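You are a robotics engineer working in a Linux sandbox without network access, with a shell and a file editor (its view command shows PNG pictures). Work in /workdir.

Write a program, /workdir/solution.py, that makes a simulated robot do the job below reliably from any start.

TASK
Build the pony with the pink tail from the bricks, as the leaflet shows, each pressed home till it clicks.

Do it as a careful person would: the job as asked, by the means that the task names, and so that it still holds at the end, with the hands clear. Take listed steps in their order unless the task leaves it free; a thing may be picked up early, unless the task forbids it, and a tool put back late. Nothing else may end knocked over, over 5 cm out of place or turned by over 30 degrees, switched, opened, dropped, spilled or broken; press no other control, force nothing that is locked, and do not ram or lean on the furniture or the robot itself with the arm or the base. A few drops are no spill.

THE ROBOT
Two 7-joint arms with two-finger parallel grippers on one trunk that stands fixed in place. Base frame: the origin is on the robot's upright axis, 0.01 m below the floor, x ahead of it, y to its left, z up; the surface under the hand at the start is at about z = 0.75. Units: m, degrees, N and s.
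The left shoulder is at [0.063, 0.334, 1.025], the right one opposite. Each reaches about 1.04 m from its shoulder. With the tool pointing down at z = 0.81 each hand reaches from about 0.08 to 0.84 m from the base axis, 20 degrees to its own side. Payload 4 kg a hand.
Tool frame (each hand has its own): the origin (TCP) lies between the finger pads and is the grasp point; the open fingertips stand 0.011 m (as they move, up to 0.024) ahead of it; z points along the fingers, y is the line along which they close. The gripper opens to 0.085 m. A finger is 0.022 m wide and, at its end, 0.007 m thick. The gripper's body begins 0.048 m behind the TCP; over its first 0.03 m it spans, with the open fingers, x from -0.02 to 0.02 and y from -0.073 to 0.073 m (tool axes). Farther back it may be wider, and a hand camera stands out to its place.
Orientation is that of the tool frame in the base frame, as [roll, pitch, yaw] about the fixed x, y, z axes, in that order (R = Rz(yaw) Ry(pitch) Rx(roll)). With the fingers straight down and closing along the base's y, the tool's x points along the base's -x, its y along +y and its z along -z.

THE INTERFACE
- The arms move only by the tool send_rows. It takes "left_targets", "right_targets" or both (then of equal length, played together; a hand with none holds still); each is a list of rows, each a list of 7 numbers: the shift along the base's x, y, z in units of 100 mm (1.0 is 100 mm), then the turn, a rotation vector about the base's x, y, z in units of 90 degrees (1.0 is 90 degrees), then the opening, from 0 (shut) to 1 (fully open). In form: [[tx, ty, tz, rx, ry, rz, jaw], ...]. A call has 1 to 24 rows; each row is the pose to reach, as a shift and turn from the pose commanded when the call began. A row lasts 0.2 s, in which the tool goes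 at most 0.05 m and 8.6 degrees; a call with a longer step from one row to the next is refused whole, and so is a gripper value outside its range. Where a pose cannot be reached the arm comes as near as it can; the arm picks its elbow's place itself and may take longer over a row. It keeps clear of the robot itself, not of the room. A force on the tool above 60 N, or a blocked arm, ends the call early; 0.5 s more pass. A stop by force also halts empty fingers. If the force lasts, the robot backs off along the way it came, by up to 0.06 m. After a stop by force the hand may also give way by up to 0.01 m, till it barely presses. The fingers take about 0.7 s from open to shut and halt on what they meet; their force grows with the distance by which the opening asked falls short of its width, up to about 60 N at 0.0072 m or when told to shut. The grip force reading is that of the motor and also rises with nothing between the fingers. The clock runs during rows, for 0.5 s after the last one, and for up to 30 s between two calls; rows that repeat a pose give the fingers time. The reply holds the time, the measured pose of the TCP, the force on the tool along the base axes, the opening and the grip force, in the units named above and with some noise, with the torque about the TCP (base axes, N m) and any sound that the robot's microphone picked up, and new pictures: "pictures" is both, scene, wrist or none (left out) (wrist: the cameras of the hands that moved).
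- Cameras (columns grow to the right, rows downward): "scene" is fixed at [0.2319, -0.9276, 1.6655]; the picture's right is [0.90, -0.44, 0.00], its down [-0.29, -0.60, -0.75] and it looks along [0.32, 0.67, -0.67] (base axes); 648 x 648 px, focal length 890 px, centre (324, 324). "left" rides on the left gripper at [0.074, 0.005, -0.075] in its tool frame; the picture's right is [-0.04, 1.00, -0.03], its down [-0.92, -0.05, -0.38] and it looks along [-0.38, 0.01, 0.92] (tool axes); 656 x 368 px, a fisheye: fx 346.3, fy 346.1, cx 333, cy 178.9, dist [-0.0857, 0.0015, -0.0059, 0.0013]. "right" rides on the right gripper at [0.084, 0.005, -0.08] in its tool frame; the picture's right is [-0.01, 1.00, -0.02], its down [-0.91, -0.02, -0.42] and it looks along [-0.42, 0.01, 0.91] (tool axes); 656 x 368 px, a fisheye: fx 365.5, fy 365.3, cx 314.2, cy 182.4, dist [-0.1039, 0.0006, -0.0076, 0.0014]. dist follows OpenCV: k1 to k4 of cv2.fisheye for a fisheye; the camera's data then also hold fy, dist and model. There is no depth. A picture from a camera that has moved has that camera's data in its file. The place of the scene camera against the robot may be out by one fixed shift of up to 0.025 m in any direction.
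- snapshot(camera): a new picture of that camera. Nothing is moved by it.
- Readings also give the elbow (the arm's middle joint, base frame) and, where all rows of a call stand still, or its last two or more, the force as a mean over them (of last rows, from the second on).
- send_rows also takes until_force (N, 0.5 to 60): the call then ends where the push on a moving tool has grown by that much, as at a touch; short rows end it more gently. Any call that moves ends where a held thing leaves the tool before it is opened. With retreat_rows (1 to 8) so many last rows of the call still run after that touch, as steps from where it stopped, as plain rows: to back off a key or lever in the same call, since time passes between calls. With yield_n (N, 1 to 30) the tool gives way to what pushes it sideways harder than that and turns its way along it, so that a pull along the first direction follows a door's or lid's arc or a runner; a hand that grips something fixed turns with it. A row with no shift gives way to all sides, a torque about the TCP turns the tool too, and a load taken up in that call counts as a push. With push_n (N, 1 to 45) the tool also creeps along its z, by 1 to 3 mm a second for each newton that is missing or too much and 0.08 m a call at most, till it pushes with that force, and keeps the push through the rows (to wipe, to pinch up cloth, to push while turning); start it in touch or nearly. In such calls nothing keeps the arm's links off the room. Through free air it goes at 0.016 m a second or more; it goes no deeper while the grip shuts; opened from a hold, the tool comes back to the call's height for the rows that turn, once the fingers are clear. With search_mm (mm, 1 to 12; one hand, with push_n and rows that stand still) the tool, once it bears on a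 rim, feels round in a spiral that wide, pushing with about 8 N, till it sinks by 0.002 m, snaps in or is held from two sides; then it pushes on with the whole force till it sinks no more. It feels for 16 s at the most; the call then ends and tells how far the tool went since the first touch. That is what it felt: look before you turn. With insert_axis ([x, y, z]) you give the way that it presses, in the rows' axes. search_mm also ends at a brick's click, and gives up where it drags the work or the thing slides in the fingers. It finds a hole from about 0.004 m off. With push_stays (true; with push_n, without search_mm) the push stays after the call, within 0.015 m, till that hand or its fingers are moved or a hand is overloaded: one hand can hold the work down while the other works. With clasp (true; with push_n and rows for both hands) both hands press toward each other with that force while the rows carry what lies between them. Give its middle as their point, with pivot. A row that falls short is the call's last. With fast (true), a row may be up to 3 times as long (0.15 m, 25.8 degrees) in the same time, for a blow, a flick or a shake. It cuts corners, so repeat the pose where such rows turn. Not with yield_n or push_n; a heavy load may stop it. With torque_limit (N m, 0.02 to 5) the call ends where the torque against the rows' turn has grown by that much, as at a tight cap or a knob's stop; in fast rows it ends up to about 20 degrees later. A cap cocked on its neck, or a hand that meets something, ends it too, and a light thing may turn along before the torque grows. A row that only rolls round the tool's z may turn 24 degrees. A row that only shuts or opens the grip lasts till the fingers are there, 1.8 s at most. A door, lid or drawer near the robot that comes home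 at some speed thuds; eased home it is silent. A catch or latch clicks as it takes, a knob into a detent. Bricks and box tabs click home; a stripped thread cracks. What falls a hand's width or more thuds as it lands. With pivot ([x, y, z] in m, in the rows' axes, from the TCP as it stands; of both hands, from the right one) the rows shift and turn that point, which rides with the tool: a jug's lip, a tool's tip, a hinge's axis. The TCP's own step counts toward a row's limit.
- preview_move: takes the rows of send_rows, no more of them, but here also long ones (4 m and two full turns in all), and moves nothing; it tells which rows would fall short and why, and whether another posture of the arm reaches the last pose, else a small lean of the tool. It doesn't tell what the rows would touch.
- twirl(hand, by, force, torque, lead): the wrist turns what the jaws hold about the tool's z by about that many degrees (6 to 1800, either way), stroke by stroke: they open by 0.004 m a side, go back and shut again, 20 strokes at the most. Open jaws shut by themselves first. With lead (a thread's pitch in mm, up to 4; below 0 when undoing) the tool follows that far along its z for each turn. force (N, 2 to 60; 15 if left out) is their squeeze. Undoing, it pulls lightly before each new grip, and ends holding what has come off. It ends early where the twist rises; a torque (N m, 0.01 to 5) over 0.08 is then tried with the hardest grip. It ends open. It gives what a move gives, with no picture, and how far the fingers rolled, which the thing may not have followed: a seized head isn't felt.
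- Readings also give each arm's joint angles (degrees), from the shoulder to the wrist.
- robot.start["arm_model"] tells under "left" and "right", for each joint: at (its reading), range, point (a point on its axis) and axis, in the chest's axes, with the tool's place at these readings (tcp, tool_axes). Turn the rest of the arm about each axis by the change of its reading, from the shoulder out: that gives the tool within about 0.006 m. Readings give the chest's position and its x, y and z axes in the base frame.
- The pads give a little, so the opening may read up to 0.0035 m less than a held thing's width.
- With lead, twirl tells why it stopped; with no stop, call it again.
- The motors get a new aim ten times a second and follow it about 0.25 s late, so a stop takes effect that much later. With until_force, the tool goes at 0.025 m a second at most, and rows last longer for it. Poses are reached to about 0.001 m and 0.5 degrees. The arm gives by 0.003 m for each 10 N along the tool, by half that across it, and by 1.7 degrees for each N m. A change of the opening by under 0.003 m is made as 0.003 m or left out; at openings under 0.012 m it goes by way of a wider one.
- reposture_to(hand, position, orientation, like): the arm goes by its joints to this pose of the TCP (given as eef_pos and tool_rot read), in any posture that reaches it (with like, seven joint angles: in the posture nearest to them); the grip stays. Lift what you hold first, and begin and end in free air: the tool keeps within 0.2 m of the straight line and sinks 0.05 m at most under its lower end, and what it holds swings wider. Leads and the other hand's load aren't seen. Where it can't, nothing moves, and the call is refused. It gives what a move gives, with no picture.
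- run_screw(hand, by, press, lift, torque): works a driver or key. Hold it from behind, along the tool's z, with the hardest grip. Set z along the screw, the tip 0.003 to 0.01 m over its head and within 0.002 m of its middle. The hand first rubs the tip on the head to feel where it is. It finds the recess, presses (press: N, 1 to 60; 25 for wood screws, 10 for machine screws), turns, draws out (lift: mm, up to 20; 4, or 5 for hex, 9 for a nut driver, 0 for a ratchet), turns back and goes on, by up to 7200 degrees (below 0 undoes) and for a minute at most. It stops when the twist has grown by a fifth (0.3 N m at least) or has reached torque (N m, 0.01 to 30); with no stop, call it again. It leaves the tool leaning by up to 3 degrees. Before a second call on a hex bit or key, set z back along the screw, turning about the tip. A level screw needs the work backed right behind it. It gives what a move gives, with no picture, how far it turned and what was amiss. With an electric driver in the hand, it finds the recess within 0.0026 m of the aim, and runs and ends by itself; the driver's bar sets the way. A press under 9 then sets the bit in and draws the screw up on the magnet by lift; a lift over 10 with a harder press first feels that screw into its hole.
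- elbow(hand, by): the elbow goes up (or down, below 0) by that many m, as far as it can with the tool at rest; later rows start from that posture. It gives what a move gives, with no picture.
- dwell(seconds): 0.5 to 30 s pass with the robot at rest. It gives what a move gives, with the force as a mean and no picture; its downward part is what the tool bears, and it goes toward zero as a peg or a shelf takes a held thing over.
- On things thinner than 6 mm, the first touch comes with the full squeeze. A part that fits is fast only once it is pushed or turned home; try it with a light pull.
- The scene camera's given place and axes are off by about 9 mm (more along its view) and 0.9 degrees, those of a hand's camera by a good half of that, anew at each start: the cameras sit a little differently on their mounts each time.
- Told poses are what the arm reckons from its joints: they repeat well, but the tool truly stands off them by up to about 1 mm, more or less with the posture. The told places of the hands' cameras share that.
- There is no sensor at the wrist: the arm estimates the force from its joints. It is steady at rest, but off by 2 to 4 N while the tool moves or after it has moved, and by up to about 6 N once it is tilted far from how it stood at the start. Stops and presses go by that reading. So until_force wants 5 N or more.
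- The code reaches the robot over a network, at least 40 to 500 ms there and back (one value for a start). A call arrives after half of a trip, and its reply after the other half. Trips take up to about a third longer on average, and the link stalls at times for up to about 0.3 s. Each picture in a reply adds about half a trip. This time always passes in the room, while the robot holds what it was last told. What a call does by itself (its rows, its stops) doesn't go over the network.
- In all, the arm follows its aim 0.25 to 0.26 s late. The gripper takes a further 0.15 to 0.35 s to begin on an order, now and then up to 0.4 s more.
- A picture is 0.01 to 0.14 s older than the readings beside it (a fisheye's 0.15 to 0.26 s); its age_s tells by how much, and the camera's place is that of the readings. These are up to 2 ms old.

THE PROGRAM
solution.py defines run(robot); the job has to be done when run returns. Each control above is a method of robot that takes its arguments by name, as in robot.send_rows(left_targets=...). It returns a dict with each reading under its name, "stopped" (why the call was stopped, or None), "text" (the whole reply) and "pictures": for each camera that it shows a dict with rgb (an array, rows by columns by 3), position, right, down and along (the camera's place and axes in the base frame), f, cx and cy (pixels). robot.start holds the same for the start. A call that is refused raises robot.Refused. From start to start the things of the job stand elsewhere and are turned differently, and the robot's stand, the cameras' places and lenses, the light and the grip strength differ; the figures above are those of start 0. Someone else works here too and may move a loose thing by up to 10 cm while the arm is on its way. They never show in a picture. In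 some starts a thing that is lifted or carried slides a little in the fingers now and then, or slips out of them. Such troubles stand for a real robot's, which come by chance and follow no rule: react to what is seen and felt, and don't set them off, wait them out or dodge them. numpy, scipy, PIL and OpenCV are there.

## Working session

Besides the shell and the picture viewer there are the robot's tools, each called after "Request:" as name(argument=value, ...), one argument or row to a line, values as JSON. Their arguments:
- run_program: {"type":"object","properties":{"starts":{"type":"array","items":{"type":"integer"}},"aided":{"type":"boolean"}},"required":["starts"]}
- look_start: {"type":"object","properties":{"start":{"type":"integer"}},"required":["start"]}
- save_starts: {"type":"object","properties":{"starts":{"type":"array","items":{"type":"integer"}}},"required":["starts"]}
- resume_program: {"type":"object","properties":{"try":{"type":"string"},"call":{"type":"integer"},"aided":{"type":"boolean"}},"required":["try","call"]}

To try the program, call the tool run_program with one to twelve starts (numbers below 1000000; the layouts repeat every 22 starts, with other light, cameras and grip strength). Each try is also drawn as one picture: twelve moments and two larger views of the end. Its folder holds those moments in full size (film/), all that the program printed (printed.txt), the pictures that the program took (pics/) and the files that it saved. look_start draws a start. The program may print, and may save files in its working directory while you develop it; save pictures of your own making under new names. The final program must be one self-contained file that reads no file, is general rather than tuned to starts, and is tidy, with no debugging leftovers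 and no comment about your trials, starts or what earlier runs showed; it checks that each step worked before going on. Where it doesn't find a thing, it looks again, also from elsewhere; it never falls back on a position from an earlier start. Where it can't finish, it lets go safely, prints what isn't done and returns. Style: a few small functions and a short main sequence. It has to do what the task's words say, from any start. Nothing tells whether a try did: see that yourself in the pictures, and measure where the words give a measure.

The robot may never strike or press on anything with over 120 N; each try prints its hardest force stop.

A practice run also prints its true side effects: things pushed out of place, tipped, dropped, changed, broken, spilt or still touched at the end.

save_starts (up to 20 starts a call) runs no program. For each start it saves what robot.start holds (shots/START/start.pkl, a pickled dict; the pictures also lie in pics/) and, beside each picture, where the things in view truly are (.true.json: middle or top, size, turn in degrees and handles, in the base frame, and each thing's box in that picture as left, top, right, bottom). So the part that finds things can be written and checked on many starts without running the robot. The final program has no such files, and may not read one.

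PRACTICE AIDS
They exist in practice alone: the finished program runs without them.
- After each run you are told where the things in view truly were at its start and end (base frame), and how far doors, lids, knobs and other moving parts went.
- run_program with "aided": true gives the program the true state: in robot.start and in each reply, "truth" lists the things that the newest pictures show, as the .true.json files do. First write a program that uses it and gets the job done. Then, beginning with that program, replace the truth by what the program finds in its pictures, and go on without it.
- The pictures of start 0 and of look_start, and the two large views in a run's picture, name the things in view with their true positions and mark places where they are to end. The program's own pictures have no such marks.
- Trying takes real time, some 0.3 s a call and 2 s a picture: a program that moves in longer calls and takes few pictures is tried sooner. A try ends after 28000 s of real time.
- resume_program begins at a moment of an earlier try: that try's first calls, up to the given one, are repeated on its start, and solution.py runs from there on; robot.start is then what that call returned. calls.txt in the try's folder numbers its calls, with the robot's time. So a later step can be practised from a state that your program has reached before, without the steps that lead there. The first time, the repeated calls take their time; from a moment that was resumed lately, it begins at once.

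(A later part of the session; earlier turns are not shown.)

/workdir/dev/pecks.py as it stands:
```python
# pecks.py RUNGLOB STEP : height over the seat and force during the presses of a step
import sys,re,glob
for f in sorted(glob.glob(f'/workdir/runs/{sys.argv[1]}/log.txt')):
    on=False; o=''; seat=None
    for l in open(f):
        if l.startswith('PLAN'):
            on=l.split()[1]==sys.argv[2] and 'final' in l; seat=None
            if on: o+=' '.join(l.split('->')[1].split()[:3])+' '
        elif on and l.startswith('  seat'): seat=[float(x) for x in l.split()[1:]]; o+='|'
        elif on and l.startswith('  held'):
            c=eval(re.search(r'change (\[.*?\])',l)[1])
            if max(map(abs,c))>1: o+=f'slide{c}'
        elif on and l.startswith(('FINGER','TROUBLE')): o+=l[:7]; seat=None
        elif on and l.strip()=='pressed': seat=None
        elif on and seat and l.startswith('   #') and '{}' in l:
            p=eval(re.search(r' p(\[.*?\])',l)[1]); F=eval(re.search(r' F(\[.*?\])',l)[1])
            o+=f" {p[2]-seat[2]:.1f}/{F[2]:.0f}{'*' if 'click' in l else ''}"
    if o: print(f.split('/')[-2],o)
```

```bash
cd /workdir && awk '/^PLAN 10/,/^PLAN 11/' runs/025_start44/log.txt | cut -c1-150 | sed 's/ j\[.*\] ez[0-9.]*//' ; awk '/^PLAN 12/,/#345/' runs/025_start44/log.txt | cut -c1-300
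```

```text
PLAN 10 white 2x2 brick | right  az95 tilt18 reach0.634 cost1.9 at[687.0, -252.0, 750.0] up1.00 -> right  az73 tilt18 reach0.582 cost1.2 at[659.0, -17
   #245 t509.1 send r {} p[689.0, -277.2, 853.3] F[-0.5, -0.8, 2.0] w0.0461  
   #246 t510.1 send r {'pictures': 'wrist'} p[689.0, -276.9, 853.5] F[-0.5, -0.9, 2.0] w0.0461  
   #247 t511.2 send r {} p[688.7, -269.3, 825.3] F[0.3, -0.9, 1.0] w0.0461  
   #248 t513.6 send r {'until_force': 12} p[687.4, -256.7, 781.2] F[-0.3, 0.6, -0.3] w0.0461  
   #249 t515.4 send r {} p[687.3, -256.6, 781.0] F[-0.2, 0.5, -0.2] w0.0317  
   #250 t517.1 send r {} p[688.9, -268.9, 825.5] F[-0.9, -1.9, 2.1] w0.0317  
   #251 t519.0 send r {} p[657.7, -175.3, 890.4] F[1.0, 0.5, 0.8] w0.0317  
   #252 t520.0 send r {'pictures': 'wrist'} p[657.7, -175.3, 890.3] F[1.0, 0.5, 0.7] w0.0317  
  held [-6.3, 0.1, 31.4] change [-0.6, 0.1, -0.4] [ 0.  -0.  -0.1] like 0.71
  base [673.5, -124.7, 750.1] -107.16 change [0.4, 0.2, 0.3] sup 0.72 seen 0.50
  seat 658.2 -174.1 845.6
   #253 t522.7 send r {'until_force': 10} p[657.7, -175.7, 853.7] F[-1.1, 1.7, 0.0] w0.0317  
   #254 t523.7 send r {'pictures': 'wrist'} p[657.7, -175.7, 853.8] F[-1.0, 1.6, 0.0] w0.0317  
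  held [-6.6, 0.2, 31.1] change [-0.3, 0.1, -0.3] [ 0. -0. -0.] like 0.74
  base [673.6, -125.0, 750.2] -107.20 change [0.1, -0.3, 0.3] sup 0.76 seen 0.48
  seat 658.3 -174.0 845.4
   #255 t525.8 send r {} p[659.7, -173.4, 851.3] F[-2.3, 0.9, 8.2] w0.0317  
  press
   #256 t526.8 send r {} p[659.8, -173.4, 851.3] F[-1.2, 0.3, 13.0] w0.0317  
   #257 t527.8 send r {} p[659.8, -173.3, 850.8] F[-1.3, 0.7, 17.6] w0.0317  
   #258 t528.8 send r {} p[659.7, -174.1, 849.5] F[0.5, 0.3, 19.8] w0.0317  
   #259 t529.8 send r {} p[659.8, -174.0, 849.3] F[0.0, 0.2, 25.5] w0.0317  
   #260 t530.8 send r {} p[657.5, -174.7, 838.8] F[3.3, -0.8, 18.2] w0.0317  
   #261 t532.2 send r {} p[657.4, -174.9, 838.8] F[2.0, 0.3, 2.9] w0.0317  
  pressed
   #262 t533.8 send r {} p[657.3, -174.9, 838.8] F[1.5, 0.0, 1.0] w0.0407  
   #263 t535.6 send r {} p[657.8, -174.7, 883.8] F[-0.8, -1.2, 0.5] w0.0407  
   #264 t539.6 send r {} p[643.3, -166.1, 934.5] F[0.9, 0.5, 1.1] w0.0  
   #265 t540.6 send r {'pictures': 'wrist'} p[643.3, -166.1, 934.5] F[0.9, 0.6, 1.1] w0.0  
  base [673.2, -124.8, 750.2] -107.40 change [-0.4, 0.2, 0.3] sup 0.71 seen 0.51
   #266 t544.5 send r {'until_force': 10} p[662.4, -171.0, 867.0] F[-1.5, -0.6, 6.3] w0.0  
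FINGER white 2x2 brick right touch az-17 tilt18 reach0.559 cost0.5 at[659.0, -171.0, 814.0] up1.00
  press
   #267 t545.5 send r {} p[662.7, -170.9, 866.8] F[-1.5, -0.2, 11.4] w0.0  
   #268 t546.5 send r {} p[662.9, -171.0, 866.7] F[-0.8, -0.6, 14.7] w0.0  
   #269 t547.5 send r {} p[663.0, -170.5, 866.5] F[-1.0, -0.9, 19.7] w0.0  
   #270 t548.5 send r {} p[663.0, -170.6, 866.4] F[-0.5, 0.3, 24.1] w0.0  
   #271 t549.5 send r {} p[663.1, -170.5, 866.2] F[-0.4, -0.6, 29.1] w0.0  
   #272 t550.5 send r {} p[663.2, -170.5, 866.1] F[-1.0, -0.9, 34.5] w0.0  
   #273 t551.5 send r {} p[663.2, -170.6, 865.6] F[-1.0, -1.7, 39.1] w0.0  
   #274 t552.5 send r {} p[663.3, -170.5, 865.5] F[-0.4, -0.7, 43.5] w0.0  
   #275 t554.9 send r {} p[663.8, -170.7, 866.8] F[0.0, -0.3, 5.4] w0.0  
  pressed
   #276 t557.4 send r {} p[644.6, -165.0, 936.9] F[0.3, 0.5, 0.3] w0.0  
   #277 t558.7 send r {} p[643.2, -165.7, 934.8] F[1.1, -1.0, 0.4] w0.0  
   #278 t559.7 send r {'pictures': 'wrist'} p[643.3, -165.6, 934.9] F[1.1, -1.0, 0.4] w0.0  
  base [676.0, -124.1, 750.1] -107.08 change [2.8, 0.7, 0.2] sup 0.74 seen 0.51
   #279 t563.7 send r {'until_force': 10} p[665.9, -170.7, 866.3] F[-1.3, -1.2, 7.4] w0.0  
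FINGER white 2x2 brick right touch az-17 tilt18 reach0.558 cost0.5 at[659.0, -171.0, 814.0] up1.00
  press
   #280 t564.7 send r {} p[666.0, -170.7, 866.2] F[-0.6, -0.8, 11.0] w0.0  
   #281 t565.7 send r {} p[666.0, -170.7, 866.1] F[-1.4, -1.1, 16.1] w0.0  
   #282 t566.7 send r {} p[666.1, -170.6, 866.0] F[-1.3, -1.3, 21.8] w0.0  
   #283 t567.7 send r {} p[666.0, -170.7, 865.9] F[-1.5, -1.9, 26.6] w0.0  
   #284 t568.7 send r {} p[666.0, -170.7, 865.8] F[-3.1, -1.6, 31.3] w0.0  
   #285 t569.7 send r {} p[665.9, -170.7, 865.7] F[-1.4, -1.7, 35.4] w0.0  
   #286 t570.7 send r {} p[666.0, -170.8, 865.7] F[-1.9, -1.0, 40.4] w0.0  
   #287 t571.7 send r {} p[665.9, -170.7, 865.6] F[-3.8, -0.6, 45.2] w0.0  
   #288 t574.1 send r {} p[666.1, -170.6, 866.2] F[-1.8, 0.0, 2.4] w0.0  
  pressed
   #289 t576.5 send r {} p[646.7, -164.7, 937.2] F[-1.4, -0.9, 0.9] w0.0  
PLAN 11 white 2x2 brick | left  az0 tilt26 reach0.640 cost0.4 at[834.0, 226.0, 750.0] up1.00 -> left  az-17 tilt26 reach0.665 cost1.6 at[662.0, -170.0
PLAN 12 yellow tile | right  az-79 tilt-10 reach0.681 cost5.4 at[657.0, 29.0, 750.0] up1.00 -> right  az74 tilt-10 reach0.687 cost5.4 at[676.0, -142.0, 820.0] up1.00 final 0 s
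   #330 t643.8 send l {} p[500.2, 450.0, 1000.0] F[-1.2, 1.7, -0.4] w0.041 j[-22, 10, -2, 109, -11, 41, 28] ez1.44  
   #331 t645.3 repo l {} p[500.1, 450.1, 1000.1] F[-0.6, 1.0, 0.8] w0.041 j[-37, 11, -20, 109, -5, 40, 22] ez1.44  
   #332 t650.3 send r {} p[659.3, 16.8, 849.2] F[-1.4, -0.5, -0.3] w0.0454 j[28, 62, 9, 42, -18, 75, -99] ez1.23  
   #333 t651.3 send r {'pictures': 'wrist'} p[659.3, 16.4, 849.7] F[-1.5, -0.5, -0.3] w0.0454 j[28, 61, 9, 42, -18, 75, -99] ez1.23  
   #334 t652.4 send r {} p[658.5, 22.2, 819.3] F[0.4, -1.5, 1.0] w0.0454 j[29, 64, 8, 42, -18, 73, -98] ez1.21  
   #335 t654.8 send r {'until_force': 12} p[657.6, 28.9, 775.7] F[-0.9, -2.1, 0.6] w0.0454 j[29, 67, 8, 43, -19, 69, -98] ez1.19  
   #336 t656.4 send r {} p[657.5, 28.8, 775.8] F[-0.8, -1.5, 2.1] w0.0317 j[29, 67, 8, 44, -19, 68, -97] ez1.19  
   #337 t658.2 send r {} p[658.5, 21.4, 820.2] F[-0.9, -0.6, -1.3] w0.0317 j[29, 63, 8, 43, -18, 72, -98] ez1.21  
   #338 t664.5 send r {} p[664.6, -48.9, 919.6] F[-1.4, 0.8, 0.4] w0.0317 j[22, 75, -64, 1, 57, 112, -38] ez1.14  
   #339 t665.8 send r {} p[666.3, -63.8, 890.3] F[-2.0, -0.9, -0.4] w0.0317 j[17, 76, -74, 14, 66, 108, -30] ez1.13  
TROUBLE the right hand didn't get to its goal
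   #340 t667.2 send r {} p[664.0, -63.1, 921.1] F[0.0, -0.3, 0.8] w0.0317 j[22, 75, -71, 2, 67, 113, -24] ez1.14  
   #341 t670.6 send r {} p[609.0, -52.0, 970.6] F[-0.3, -0.3, 1.3] w0.0317 j[2, 34, -44, 95, 57, 39, -144] ez1.38  
TROUBLE the right hand didn't get to its goal
   #342 t672.2 send r {} p[600.9, -52.3, 1018.6] F[0.2, 0.6, 1.4] w0.0317 j[0, 30, -48, 92, 50, 44, -137] ez1.39  
   #343 t673.6 send r {} p[608.2, -51.9, 970.7] F[-0.1, 1.3, -1.0] w0.0317 j[2, 34, -44, 95, 57, 39, -144] ez1.38  
TROUBLE the right hand didn't get to its goal
   #344 t675.2 send r {} p[601.0, -51.9, 1018.6] F[-0.5, 0.8, 1.2] w0.0317 j[0, 30, -48, 92, 50, 44, -137] ez1.39  
   #345 t676.6 send r {} p[608.5, -51.5, 970.0] F[-0.2, 1.0, 0.2] w0.0317 j[2, 34, -44, 95, 57, 39, -144] ez1.38  
```

```bash
cd /workdir && cat dev/pp.py; awk '/^PLAN 6/,/#196/' runs/025_start46/log.txt | cut -c1-200| sed 's/ j\[.*\] ez[0-9.]*//'
```

```text
# pp.py RUN n0 n1 : montage of pictures taken in calls n0..n1, with fits
from common import *
M=load(sys.argv[1]); a,b=int(sys.argv[2]),int(sys.argv[3]); k=int(sys.argv[4]) if len(sys.argv)>4 else 1
ims=[]
for p in M:
    if a<=p['n']<=b:
        v=View(p,p.get('mount',np.eye(4)))
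        if k==1: im=p['rgb'].copy(); org=np.array([0,0])
        else:
            c=v.project(apply(p['tcp'],0.03*UP)).astype(int); w,h=328//k*2//2,184//k*2//2+20
            org=np.clip(c-[w,h],0,[656-2*w,368-2*h]); im=cv2.resize(p['rgb'][org[1]:org[1]+2*h,org[0]:org[0]+2*w],None,fx=k,fy=k,interpolation=cv2.INTER_CUBIC)
        if len(sys.argv)<=5:
            for name,pl,vp in p.get('fits',[]): draw(im,v,SH[name],pl,(255,0,255) if name!='base plate' else (255,255,0),k,org)
        cv2.putText(im,f"#{p['n']} {p['hand'][0]}",(5,20),0,0.6,(255,0,0),2); ims.append(im)
print(len(ims)); mont(ims,3 if len(ims)>4 else 2,'/workdir/m.png')
PLAN 6 pink slope | left  az88 tilt10 reach0.627 cost2.2 at[633.0, 130.0, 745.0] up1.00 -> left  az-89 tilt10 reach0.681 cost2.9 at[663.0, -32.0, 790.0] up1.00 final 0 s
   #171 t379.2 send r {} p[499.6, -449.8, 999.9] F[0.7, -0.7, 1.4] w0.0405  
   #172 t380.6 repo r {} p[500.2, -450.1, 1000.1] F[1.5, -1.2, 1.4] w0.0405  
   #173 t385.0 send l {} p[632.5, 116.0, 850.6] F[0.4, -0.9, 0.0] w0.0452  
   #174 t386.1 send l {'pictures': 'wrist'} p[632.3, 116.7, 850.7] F[0.1, -1.0, -0.2] w0.0452  
   #175 t387.8 send l {} p[633.1, 121.8, 821.1] F[0.4, -0.4, -0.9] w0.0452  
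   #176 t390.3 send l {'until_force': 12} p[633.0, 128.3, 776.3] F[1.4, 0.0, -1.2] w0.0452  
   #177 t392.0 send l {} p[633.1, 128.3, 776.8] F[1.5, 0.1, -1.4] w0.0315  
   #178 t393.9 send l {} p[633.1, 122.0, 821.4] F[1.0, -1.1, -0.9] w0.0315  
   #179 t399.1 send l {} p[658.4, 0.2, 887.2] F[0.8, 0.1, -1.4] w0.0315  
   #180 t400.6 send l {} p[662.1, -17.6, 895.6] F[0.8, 0.8, -1.0] w0.0315  
   #181 t401.7 send l {'pictures': 'wrist'} p[662.1, -17.6, 895.4] F[0.8, 0.9, -1.1] w0.0315  
  held [-2.9, 0.1, 31.9] change [0.1, 0.1, 0.7] [ 0.  -0.3  0. ] like 0.67
  base [663.4, -80.8, 745.6] -88.71 change [-0.1, -1.2, 0.1] sup 0.69 seen 0.61
  seat 662.4 -29.9 822.2
   #182 t405.8 send l {'until_force': 10} p[661.8, -30.2, 830.5] F[0.5, -0.1, -0.7] w0.0315  
   #183 t406.9 send l {'pictures': 'wrist'} p[661.8, -30.2, 831.0] F[0.5, -0.2, -0.7] w0.0315  
  held [-3.3, 0.2, 31.7] change [-0.4, 0.0, -0.3] [ 0.  -0.2  0. ] like 0.66
  base [663.4, -80.5, 745.7] -88.69 change [-0.1, 0.2, 0.2] sup 0.76 seen 0.49
  seat 662.4 -30.0 822.0
   #184 t408.9 send l {} p[662.3, -30.4, 826.5] F[-1.1, 1.1, 4.8] w0.0315  
  press
   #185 t410.0 send l {} p[662.5, -30.5, 826.4] F[-1.1, 0.9, 8.8] w0.0315  
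   #186 t411.1 send l {} p[662.5, -30.3, 826.4] F[0.2, 0.0, 12.4] w0.0315  
   #187 t412.2 send l {} p[662.3, -30.3, 826.4] F[-1.0, 0.1, 16.8] w0.0315  
   #188 t414.5 send l {} p[662.4, -30.5, 827.6] F[0.2, 0.7, -1.2] w0.0315  
  pressed
   #189 t416.3 send l {'until_force': 10} p[662.2, -30.6, 831.3] F[1.2, 0.0, -1.4] w0.0315  
   #190 t417.5 send l {'pictures': 'wrist'} p[662.1, -30.1, 830.4] F[1.3, 0.3, -1.2] w0.0315  
  held [-2.7, 0.2, 31.6] change [0.6, 0.0, -0.1] [-0.  -0.1  0.1] like 0.66
  base NONE sup 0.34 seen 0.48
TROUBLE the base plate is no longer where it was
   #191 t419.6 send l {} p[661.8, -27.2, 880.7] F[0.6, 0.0, -1.9] w0.0315  
   #192 t423.3 send l {} p[603.2, -80.5, 985.4] F[0.0, 0.9, -3.0] w0.0315  
   #193 t424.4 send l {'pictures': 'wrist'} p[603.1, -80.8, 985.7] F[0.0, 1.1, -3.0] w0.0315  
  base NONE sup 0.03 seen 0.75
   #194 t426.6 send l {} p[663.5, 19.6, 985.7] F[-0.3, -0.4, -2.3] w0.0315  
   #195 t427.7 send l {'pictures': 'wrist'} p[663.3, 19.2, 985.4] F[-0.5, -0.6, -2.3] w0.0315  
  base NONE sup 0.03 seen 0.55
   #196 t430.6 send l {} p[642.4, -158.3, 985.2] F[-0.6, 0.8, -1.8] w0.0315  
```

```bash
cd /workdir && python dev/pp.py 025_start46 183 200 1 && cp m.png m1.png && python dev/pp.py 025_start44 252 295 2; grep -n "thud" runs/025_start46/log.txt | cut -c1-200
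```

```text
6
5
441:   #296 t624.1 send l {} p[603.3, -81.0, 985.5] F[-0.6, 2.5, -1.9] w0.0315 j[47, 42, 6, 62, 14, 60, -49] ez1.34 HEARD thud, thud 
```

View /workdir/m1.png

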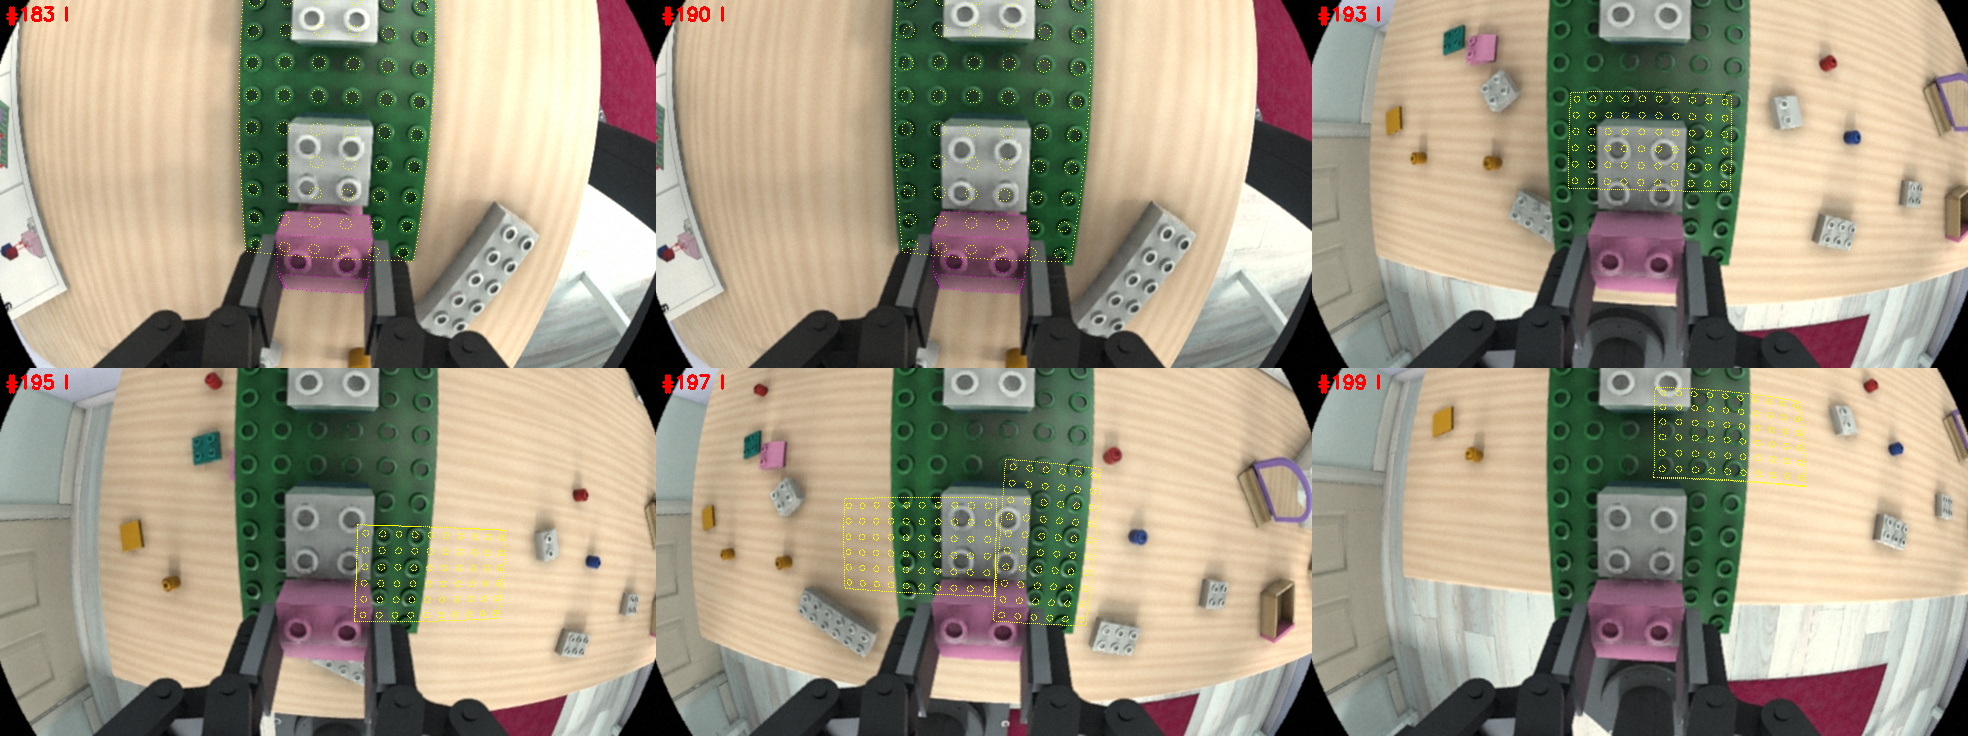

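View /workdir/m.png

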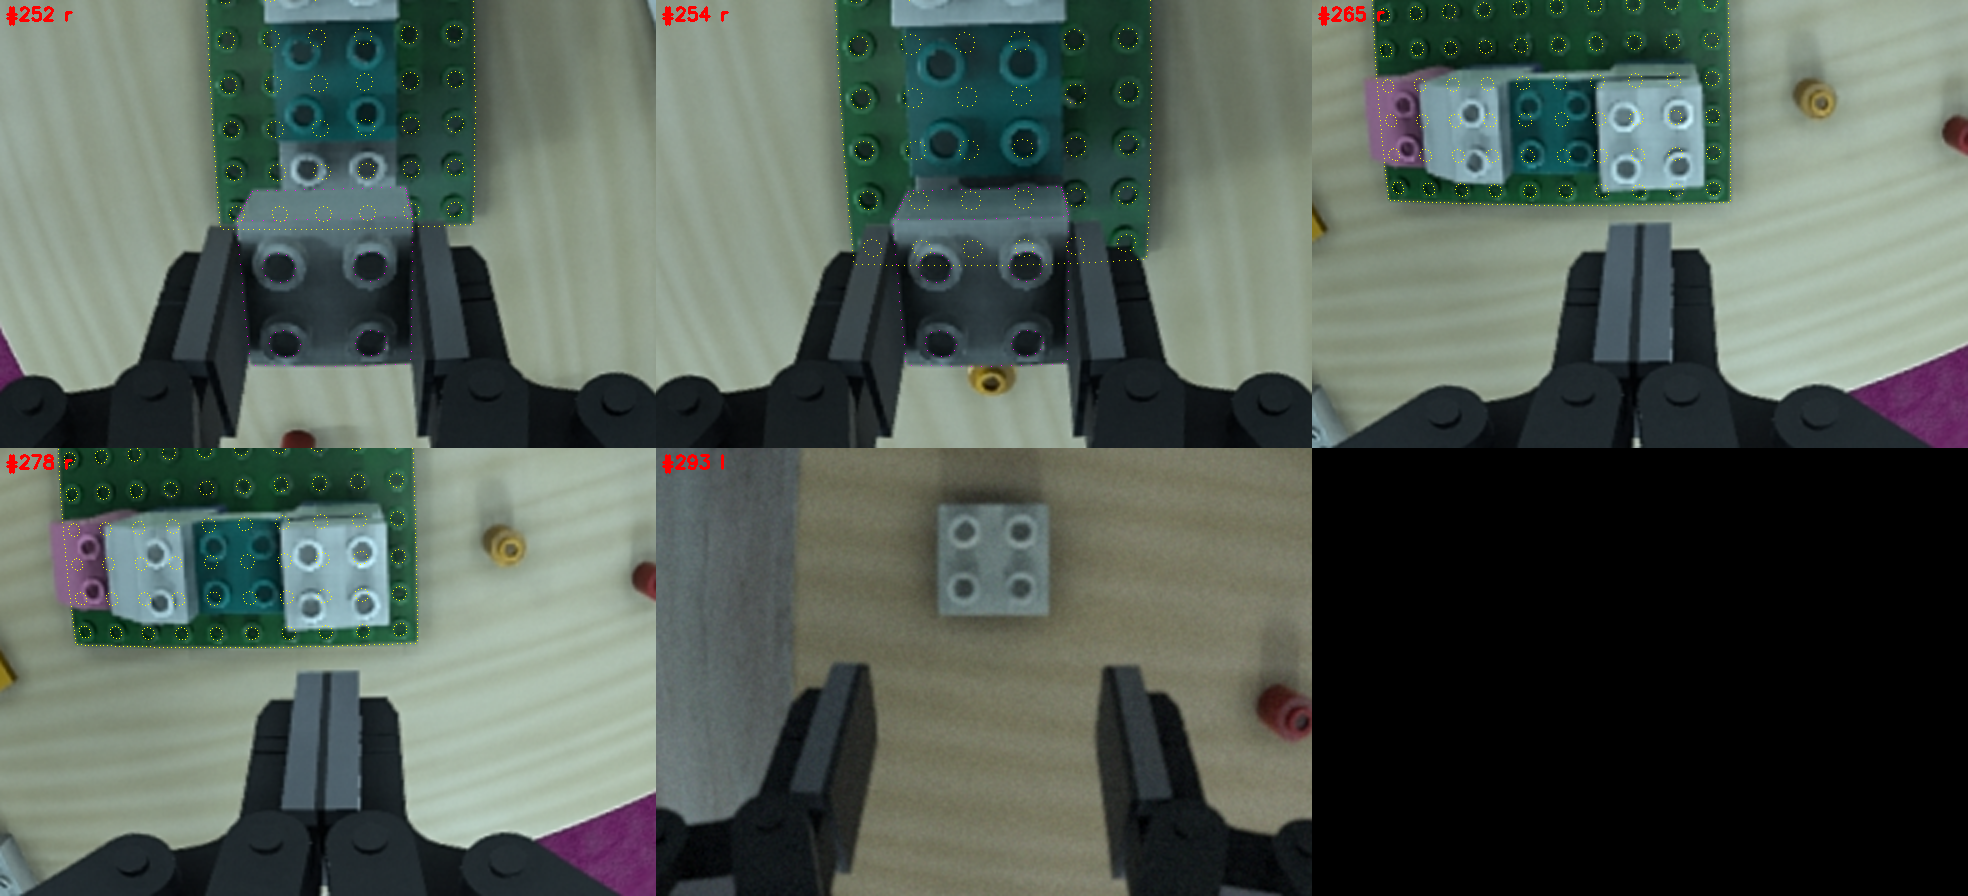

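```bash
cd /workdir && grep -l "no click was heard" runs/*/printed.txt; awk '/^PLAN 16/,/#393/' runs/025_start54/log.txt | cut -c1-220| sed 's/ j\[.*\] ez[0-9.]*//' | head -14; grep -E "^PLAN 1[678]|^FIND|^TROUBLE" runs/025_start54/log.txt | cut -c1-250;  awk '/^PLAN 18/,/FIND/' runs/025_start54/log.txt | cut -c1-260| sed 's/ j\[.*\] ez[0-9.]*//' | head -24
```

```text
runs/022_start22/printed.txt
runs/025_start44/printed.txt
PLAN 16 yellow 1x1 round brick | right  az29 tilt26 reach0.405 cost0.4 at[545.0, -78.0, 748.0] up1.00 -> right  az35 tilt26 reach0.607 cost1.5 at[710.0, -15.0, 889.0] up1.00 final 0 s
   #385 t794.4 send r {} p[514.2, -95.8, 849.2] F[2.2, 1.4, 1.4] w0.0292  
   #386 t795.4 send r {'pictures': 'wrist'} p[514.5, -95.8, 849.3] F[2.1, 1.3, 1.4] w0.0292  
   #387 t796.5 send r {} p[524.3, -89.5, 821.7] F[1.3, 0.8, 1.7] w0.0292  
   #388 t798.9 send r {'until_force': 12} p[538.9, -80.8, 780.9] F[1.0, 1.4, 1.9] w0.0292  
   #389 t800.6 send r {} p[538.9, -80.8, 781.0] F[1.0, 1.4, 2.2] w0.0156  
   #390 t802.4 send r {} p[523.5, -89.6, 822.3] F[2.2, 0.8, 0.8] w0.0156  
   #391 t804.5 send r {} p[645.0, -40.2, 931.9] F[1.0, 1.2, 1.4] w0.0 HEARD thud STOP stopped in row 7 (right hand): the held thing left the tool; the commanded pose is now the measu
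TROUBLE the yellow 1x1 round brick slipped out of the fingers
   #392 t806.1 send r {} p[637.1, -44.7, 980.0] F[2.6, 1.2, 1.1] w0.0  
   #393 t810.0 send r {} p[499.4, -450.4, 1000.3] F[1.6, 1.1, 1.3] w0.0  
PLAN 16 yellow 1x1 round brick | right  az30 tilt34 reach0.672 cost1.5 at[866.0, -58.0, 748.0] up1.00 -> right  az35 tilt34 reach0.564 cost2.0 at[709.0, -15.0, 889.0] up1.00 final 0 s
   #433 t882.3 send r {} p[827.4, -79.2, 844.1] F[1.4, 0.7, 1.3] w0.0299  
   #434 t883.3 send r {'pictures': 'wrist'} p[827.2, -79.3, 844.5] F[1.4, 0.7, 1.5] w0.0299  
FIND effort 0 12 views 286 s 20 of 20 
PLAN 16 yellow 1x1 round brick | right  az29 tilt26 reach0.405 cost0.4 at[545.0, -78.0, 748.0] up1.00 -> right  az35 tilt26 reach0.607 cost1.5 at[710.0, -15.0, 889.0] up1.00 final 0 s
TROUBLE the yellow 1x1 round brick slipped out of the fingers
FIND effort 1 4 views 1 s 0 of 2 []
FIND effort 1 16 views 3 s 2 of 2 ['red 1x1 round brick [565.0, 264.0, 748.0] [ 0. -0.  1.] [0.77, 0.74, 0.74]', 'yellow 1x1 round brick [926.0, -98.0, 748.0] [-1.  0.  0.] [0.8, 0.62, 0.55]']
PLAN 16 yellow 1x1 round brick | right  az30 tilt34 reach0.672 cost1.5 at[866.0, -58.0, 748.0] up1.00 -> right  az35 tilt34 reach0.564 cost2.0 at[709.0, -15.0, 889.0] up1.00 final 0 s
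PLAN 17 blue 1x1 round brick | left  az-45 tilt42 reach0.662 cost1.6 at[857.0, 19.0, 748.0] up1.00 -> left down az-30 tilt42 reach0.493 cost1.3 at[597.0, -125.0, 748.0] up1.00 REGRASP 7 s
PLAN 17 blue 1x1 round brick | left  az-30 tilt42 reach0.641 cost1.3 at[857.0, 19.0, 748.0] up1.00 -> left down az-30 tilt42 reach0.468 cost1.3 at[590.0, -96.0, 748.0] up1.00 REGRASP 6 s
PLAN 17 blue 1x1 round brick | right  az60 tilt58 reach0.673 cost4.0 at[857.0, 19.0, 748.0] up1.00 -> right  az96 tilt58 reach0.679 cost9.7 at[710.0, -48.0, 754.0] up1.00 final 6 s
PLAN 17 blue 1x1 round brick | right  az30 tilt34 reach0.690 cost2.3 at[857.0, 19.0, 748.0] up1.00 -> right  az102 tilt34 reach0.665 cost8.3 at[683.0, -69.0, 754.0] up1.00 final 0 s
PLAN 18 yellow 1x1 round brick | right pinch az15 tilt42 reach0.676 cost19.6 at[926.0, -98.0, 748.0] up0.00 -> right down az30 tilt42 reach0.339 cost1.4 at[588.0, -176.0, 748.0] up0.00 REGRASP 0 s
FIND effort 1 4 views 1 s 0 of 1 []
FIND effort 1 16 views 1 s 0 of 1 []
FIND effort 2 16 views 3 s 0 of 1 []
FIND effort 3 16 views 4 s 0 of 1 []
FIND effort 1 28 views 2 s 0 of 1 []
FIND effort 2 28 views 4 s 0 of 1 []
FIND effort 3 28 views 5 s 0 of 1 []
FIND effort 1 40 views 3 s 0 of 1 []
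FIND effort 2 40 views 5 s 0 of 1 []
FIND effort 3 40 views 7 s 0 of 1 []
TROUBLE the yellow 1x1 round brick wasn't found
PLAN 18 yellow 1x1 round brick | right pinch az15 tilt42 reach0.676 cost19.6 at[926.0, -98.0, 748.0] up0.00 -> right down az30 tilt42 reach0.339 cost1.4 at[588.0, -176.0, 748.0] up0.00 REGRASP 0 s
   #498 t1040.2 send r {} p[872.4, -114.0, 833.1] F[2.1, 1.4, 1.3] w0.0384  
   #499 t1041.2 send r {'pictures': 'wrist'} p[872.3, -114.0, 833.1] F[2.0, 1.5, 1.2] w0.0384  
   #500 t1042.4 send r {} p[889.9, -111.8, 809.6] F[2.5, 1.4, 0.3] w0.0384  
   #501 t1044.8 send r {'until_force': 12} p[914.9, -104.8, 773.9] F[1.7, 2.7, 0.0] w0.0384  
   #502 t1046.7 send r {} p[914.9, -104.7, 773.8] F[1.9, 2.6, 0.5] w0.0244  
   #503 t1048.5 send r {} p[889.7, -111.7, 809.4] F[2.5, 1.3, 1.6] w0.0244  
   #504 t1051.9 send r {} p[538.8, -206.0, 832.7] F[2.9, 1.6, 2.8] w0.0244  
   #505 t1055.9 send r {'until_force': 10} p[576.9, -184.5, 774.3] F[2.4, 1.7, 1.2] w0.0244  
   #506 t1057.5 send r {} p[577.1, -184.1, 774.1] F[2.9, 1.7, 1.2] w0.0389  
   #507 t1060.0 send r {} p[539.6, -205.8, 832.5] F[2.1, 0.7, 1.6] w0.0389  
   #508 t1061.6 send r {} p[527.8, -212.9, 877.4] F[2.4, 0.4, -0.9] w0.0389  
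   #509 t1064.3 send r {} p[500.6, -450.4, 1000.8] F[2.6, 1.7, 1.6] w0.0389  
   #510 t1066.7 repo r {} p[500.4, -449.7, 1000.3] F[1.4, 1.3, 1.0] w0.0389  
   #511 t1070.3 send r {} p[567.1, -6.1, 987.5] F[2.1, 1.2, 1.2] w0.0389  
   #512 t1071.4 send r {'pictures': 'wrist'} p[567.1, -6.7, 987.6] F[2.0, 1.1, 1.0] w0.0389  
  base [627.5, -6.5, 748.0] -77.47 change [0.3, -0.4, 0.1] sup 0.54 seen 0.53
   #513 t1073.8 send r {} p[469.8, -135.8, 958.1] F[2.4, 1.5, 2.0] w0.0389  
   #514 t1074.9 send r {'pictures': 'wrist'} p[469.8, -135.8, 958.1] F[2.3, 1.5, 2.0] w0.0389  
   #515 t1076.6 send r {} p[560.8, -136.2, 957.4] F[1.4, 0.8, 2.4] w0.0389  
   #516 t1077.6 send r {'pictures': 'wrist'} p[560.4, -136.1, 957.6] F[1.4, 0.8, 2.2] w0.0389  
   #517 t1079.6 send r {} p[559.8, -256.1, 958.5] F[1.8, 1.1, 0.5] w0.0389  
   #518 t1080.6 send r {'pictures': 'wrist'} p[559.9, -255.8, 958.2] F[1.8, 1.2, 0.4] w0.0389  
   #519 t1082.3 send r {} p[469.6, -256.1, 958.4] F[1.9, 0.5, 1.3] w0.0389  
```

```bash
cd /workdir && for s in 15 16; do python dev/pecks.py '025_*' $s | cut -c1-700; done; python dev/pecks.py '025_start52' 19; grep -E "PLAN 19|  held|  seat" runs/025_start52/log.txt | tail -44 | cut -c1-200 | head -12
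```

```text
025_start40 right az29 tilt18 || 2.7/0 -0.2/2* -0.2/-0
025_start41 right az20 tilt26 || 3.2/3 2.5/6 -0.2/7* 0.0/2
025_start45 right az10 tilt18 || 2.9/5 0.2/7* 0.3/6
025_start48 right az20 tilt26 || 2.5/3 0.6/4 -0.6/7* -0.6/0
025_start52 right az17 tilt18 || 2.8/7 -0.2/9* -0.2/5
025_start54 right az50 tilt26 || 4.2/5 4.1/10 4.1/2| 3.7/6 3.8/9 3.8/3| 2.5/5 -0.5/6* -0.5/3
025_start57 left az-1 tilt26 || 4.9/6 4.9/10 4.9/1| 4.3/4 4.3/8 4.4/1| 4.0/4 4.0/8 4.0/1| 2.9/4 2.4/7 -0.3/8* -0.3/2
025_start59 left az-29 tilt26 || 3.4/3 3.2/7 3.3/11 3.1/15 3.2/1| 3.1/3 3.2/8 3.2/2| 2.2/4 0.0/5 -0.9/8* -0.9/2
025_start60 right az-4 tilt18 || 4.1/6 4.2/9 4.2/1| 4.4/6 4.4/11 4.4/1| 3.2/5 0.5/5* 0.5/1
025_start61 right az-3 tilt18 || 4.3/6 4.2/10 4.3/1| 4.5/5 4.5/9 4.5/2| 2.3/3 0.4/6* 0.4/3
025_start40 right az14 tilt42 || 2.9/-1 0.1/3* 0.0/-1
025_start41 right az5 tilt26 || 3.1/3 2.6/6 2.4/9 1.5/13 1.3/17 1.2/1| 1.2/2 1.2/5 1.3/8 1.3/1| 2.1/1 1.7/4 1.7/8 1.6/11 1.3/16 1.2/1| 1.5/1 1.5/5 1.5/8 1.5/0| 1.5/0* 1.5/4 1.4/9 1.4/2| 1.3/1* 1.3/5 1.2/8 1.2/0| 1.5/-0* 1.5/4 1.3/8 1.3/12 0.1/15* -0.3/0*
025_start45 left az-4 tilt26 || 4.0/6 3.9/10 3.7/2| 2.6/4 0.1/5* 0.1/2
025_start48 right az5 tilt26 || 2.6/2 1.6/4 -0.3/7 -0.5/11* -0.5/-0
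025_start52 right az2 tilt18 || 3.0/6 2.1/11 -0.1/12* -0.1/3
025_start54 right az35 tilt26 TROUBLEright az35 tilt34 || 3.9/6 3.9/9 3.9/2| 3.4/4 3.4/10 3.5/2| 2.3/3 -0.5/5* -0.4/2
025_start57 left az-16 tilt18 || 2.4/3 1.8/7 -1.0/8* -1.0/2
025_start59 left az-29 tilt26 || 3.7/3 3.7/8 3.8/2| 3.8/4 3.8/8 3.9/1| 3.5/5 3.5/8 2.6/2| 3.6/4 3.5/8 3.6/2| 3.8/4 3.8/8 3.8/2| 3.4/4 3.4/8 3.6/2| 3.7/4 3.6/8 3.7/2| 3.5/5 3.6/8 3.6/1| 3.6/4 3.6/8 3.5/2| 3.3/4 3.3/8 3.5/2| 2.1/3 -0.4/5 -0.7/8* -0.7/1
025_start60 right az-19 tilt18 || 2.9/5 0.7/6 -0.2/10* -0.2/2
025_start61 right az-18 tilt18 || 3.7/6 3.7/11 3.7/2| 3.6/5 3.6/10 3.5/0| 2.5/3 -0.1/5 -0.6/10* -0.8/2
025_start52 left az-42 tilt18 || 3.6/3 3.6/8 3.6/-1| 3.3/1 3.3/5 3.3/12 3.3/-2| 3.4/2 3.4/8 3.4/-2| 3.1/0 3.1/4 3.1/10 3.1/-2| 2.9/2 2.9/6 2.9/12 2.9/0| 2.8/2 2.8/7 2.8/1| 2.9/1 2.8/6 2.8/11 2.8/-1| 2.9/1 2.9/5 2.9/10 2.9/-1| 2.8/2 2.8/6 2.8/11 2.8/-0| 3.0/0 3.0/7 3.0/-0| 3.1/2 3.1/7 3.1/-1| 2.8/1 2.8/6 2.8/11 2.9/-0| 2.9/2 2.9/8 2.9/0| 3.0/3 3.0/8 3.0/0| 2.9/2 2.9/6 2.9/11 2.9/0| 3.1/1 3.1/6 3.1/12 3.1/-0| 3.2/1 3.2/5 3.2/10 3.2/-1| 3.1/2 3.1/7 3.1/11 3.1/-1TROUBLEleft az-44 tilt18 || 2.5/0 -0.4/2* -0.4/-2
PLAN 19 red 1x1 round brick | left  az-0 tilt18 reach0.420 cost0.3 at[577.0, 281.0, 742.0] up1.00 -> left  az-42 tilt18 reach0.516 cost1.1 at[594.0, 32.0, 749.0] up1.00 final 0 s
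  held [-6.1, -0.0, 33.2] change [-0.4, -0.0, 0.4] [ 0.  -0.1  0. ] like 0.61
  seat 588.4 35.4 782.2
  held [-6.6, -0.3, 33.3] change [-0.5, -0.3, 0.1] [-0.  -0.1  0. ] like 0.61
  seat 588.5 34.9 782.5
  held [-6.1, -0.6, 33.8] change [0.5, -0.3, 0.4] [-0.  -0.1  0. ] like 0.69
  seat 588.6 34.9 782.7
  held [-6.5, -0.1, 33.6] change [-0.4, 0.5, -0.1] [-0.  -0.1 -0. ] like 0.67
  seat 589.6 34.5 782.7
  held [-6.8, -0.2, 33.8] change [-0.3, -0.1, 0.2] [-0.  -0.1  0. ] like 0.56
  seat 589.8 34.3 783.0
  held [-6.7, -0.3, 34.0] change [0.0, -0.0, 0.2] [-0.  -0.1  0. ] like 0.59
```

```bash
cd /workdir && grep "thud" runs/025_start54/log.txt | cut -c1-60; cat runs/022_start22/printed.txt; python dev/pp.py 025_start54 499 530 1
```

```text
   #391 t804.5 send r {} p[645.0, -40.2, 931.9] F[1.0, 1.2, 
   #521 t1086.5 send r {} p[499.5, -450.3, 999.9] F[1.2, 1.8
   #522 t1087.5 repo r {} p[499.6, -450.0, 1000.1] F[1.1, 1.
Trying again: the pink round brick isn't on its studs.
Trying again: the left hand didn't get to its goal.
The pink round brick is down, but no click was heard.
Trying again: the base plate is no longer where it was.
Trying again: the base plate is no longer where it was.
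Trying again: the base plate is no longer where it was.
Trying again: the base plate is no longer where it was.
Trying again: the base plate is no longer where it was.
Trying again: the base plate is no longer where it was.
Trying again: the base plate is no longer where it was.
Trying again: the base plate is no longer where it was.
Trying again: the base plate is no longer where it was.
Trying again: the base plate is no longer where it was.
Trying again: the base plate is no longer where it was.
Trying again: the base plate is no longer where it was.
Trying again: the base plate is no longer where it was.
Trying again: the base plate is no longer where it was.
Trying again: the base plate is no longer where it was.
Trying again: the base plate is no longer where it was.
10
```

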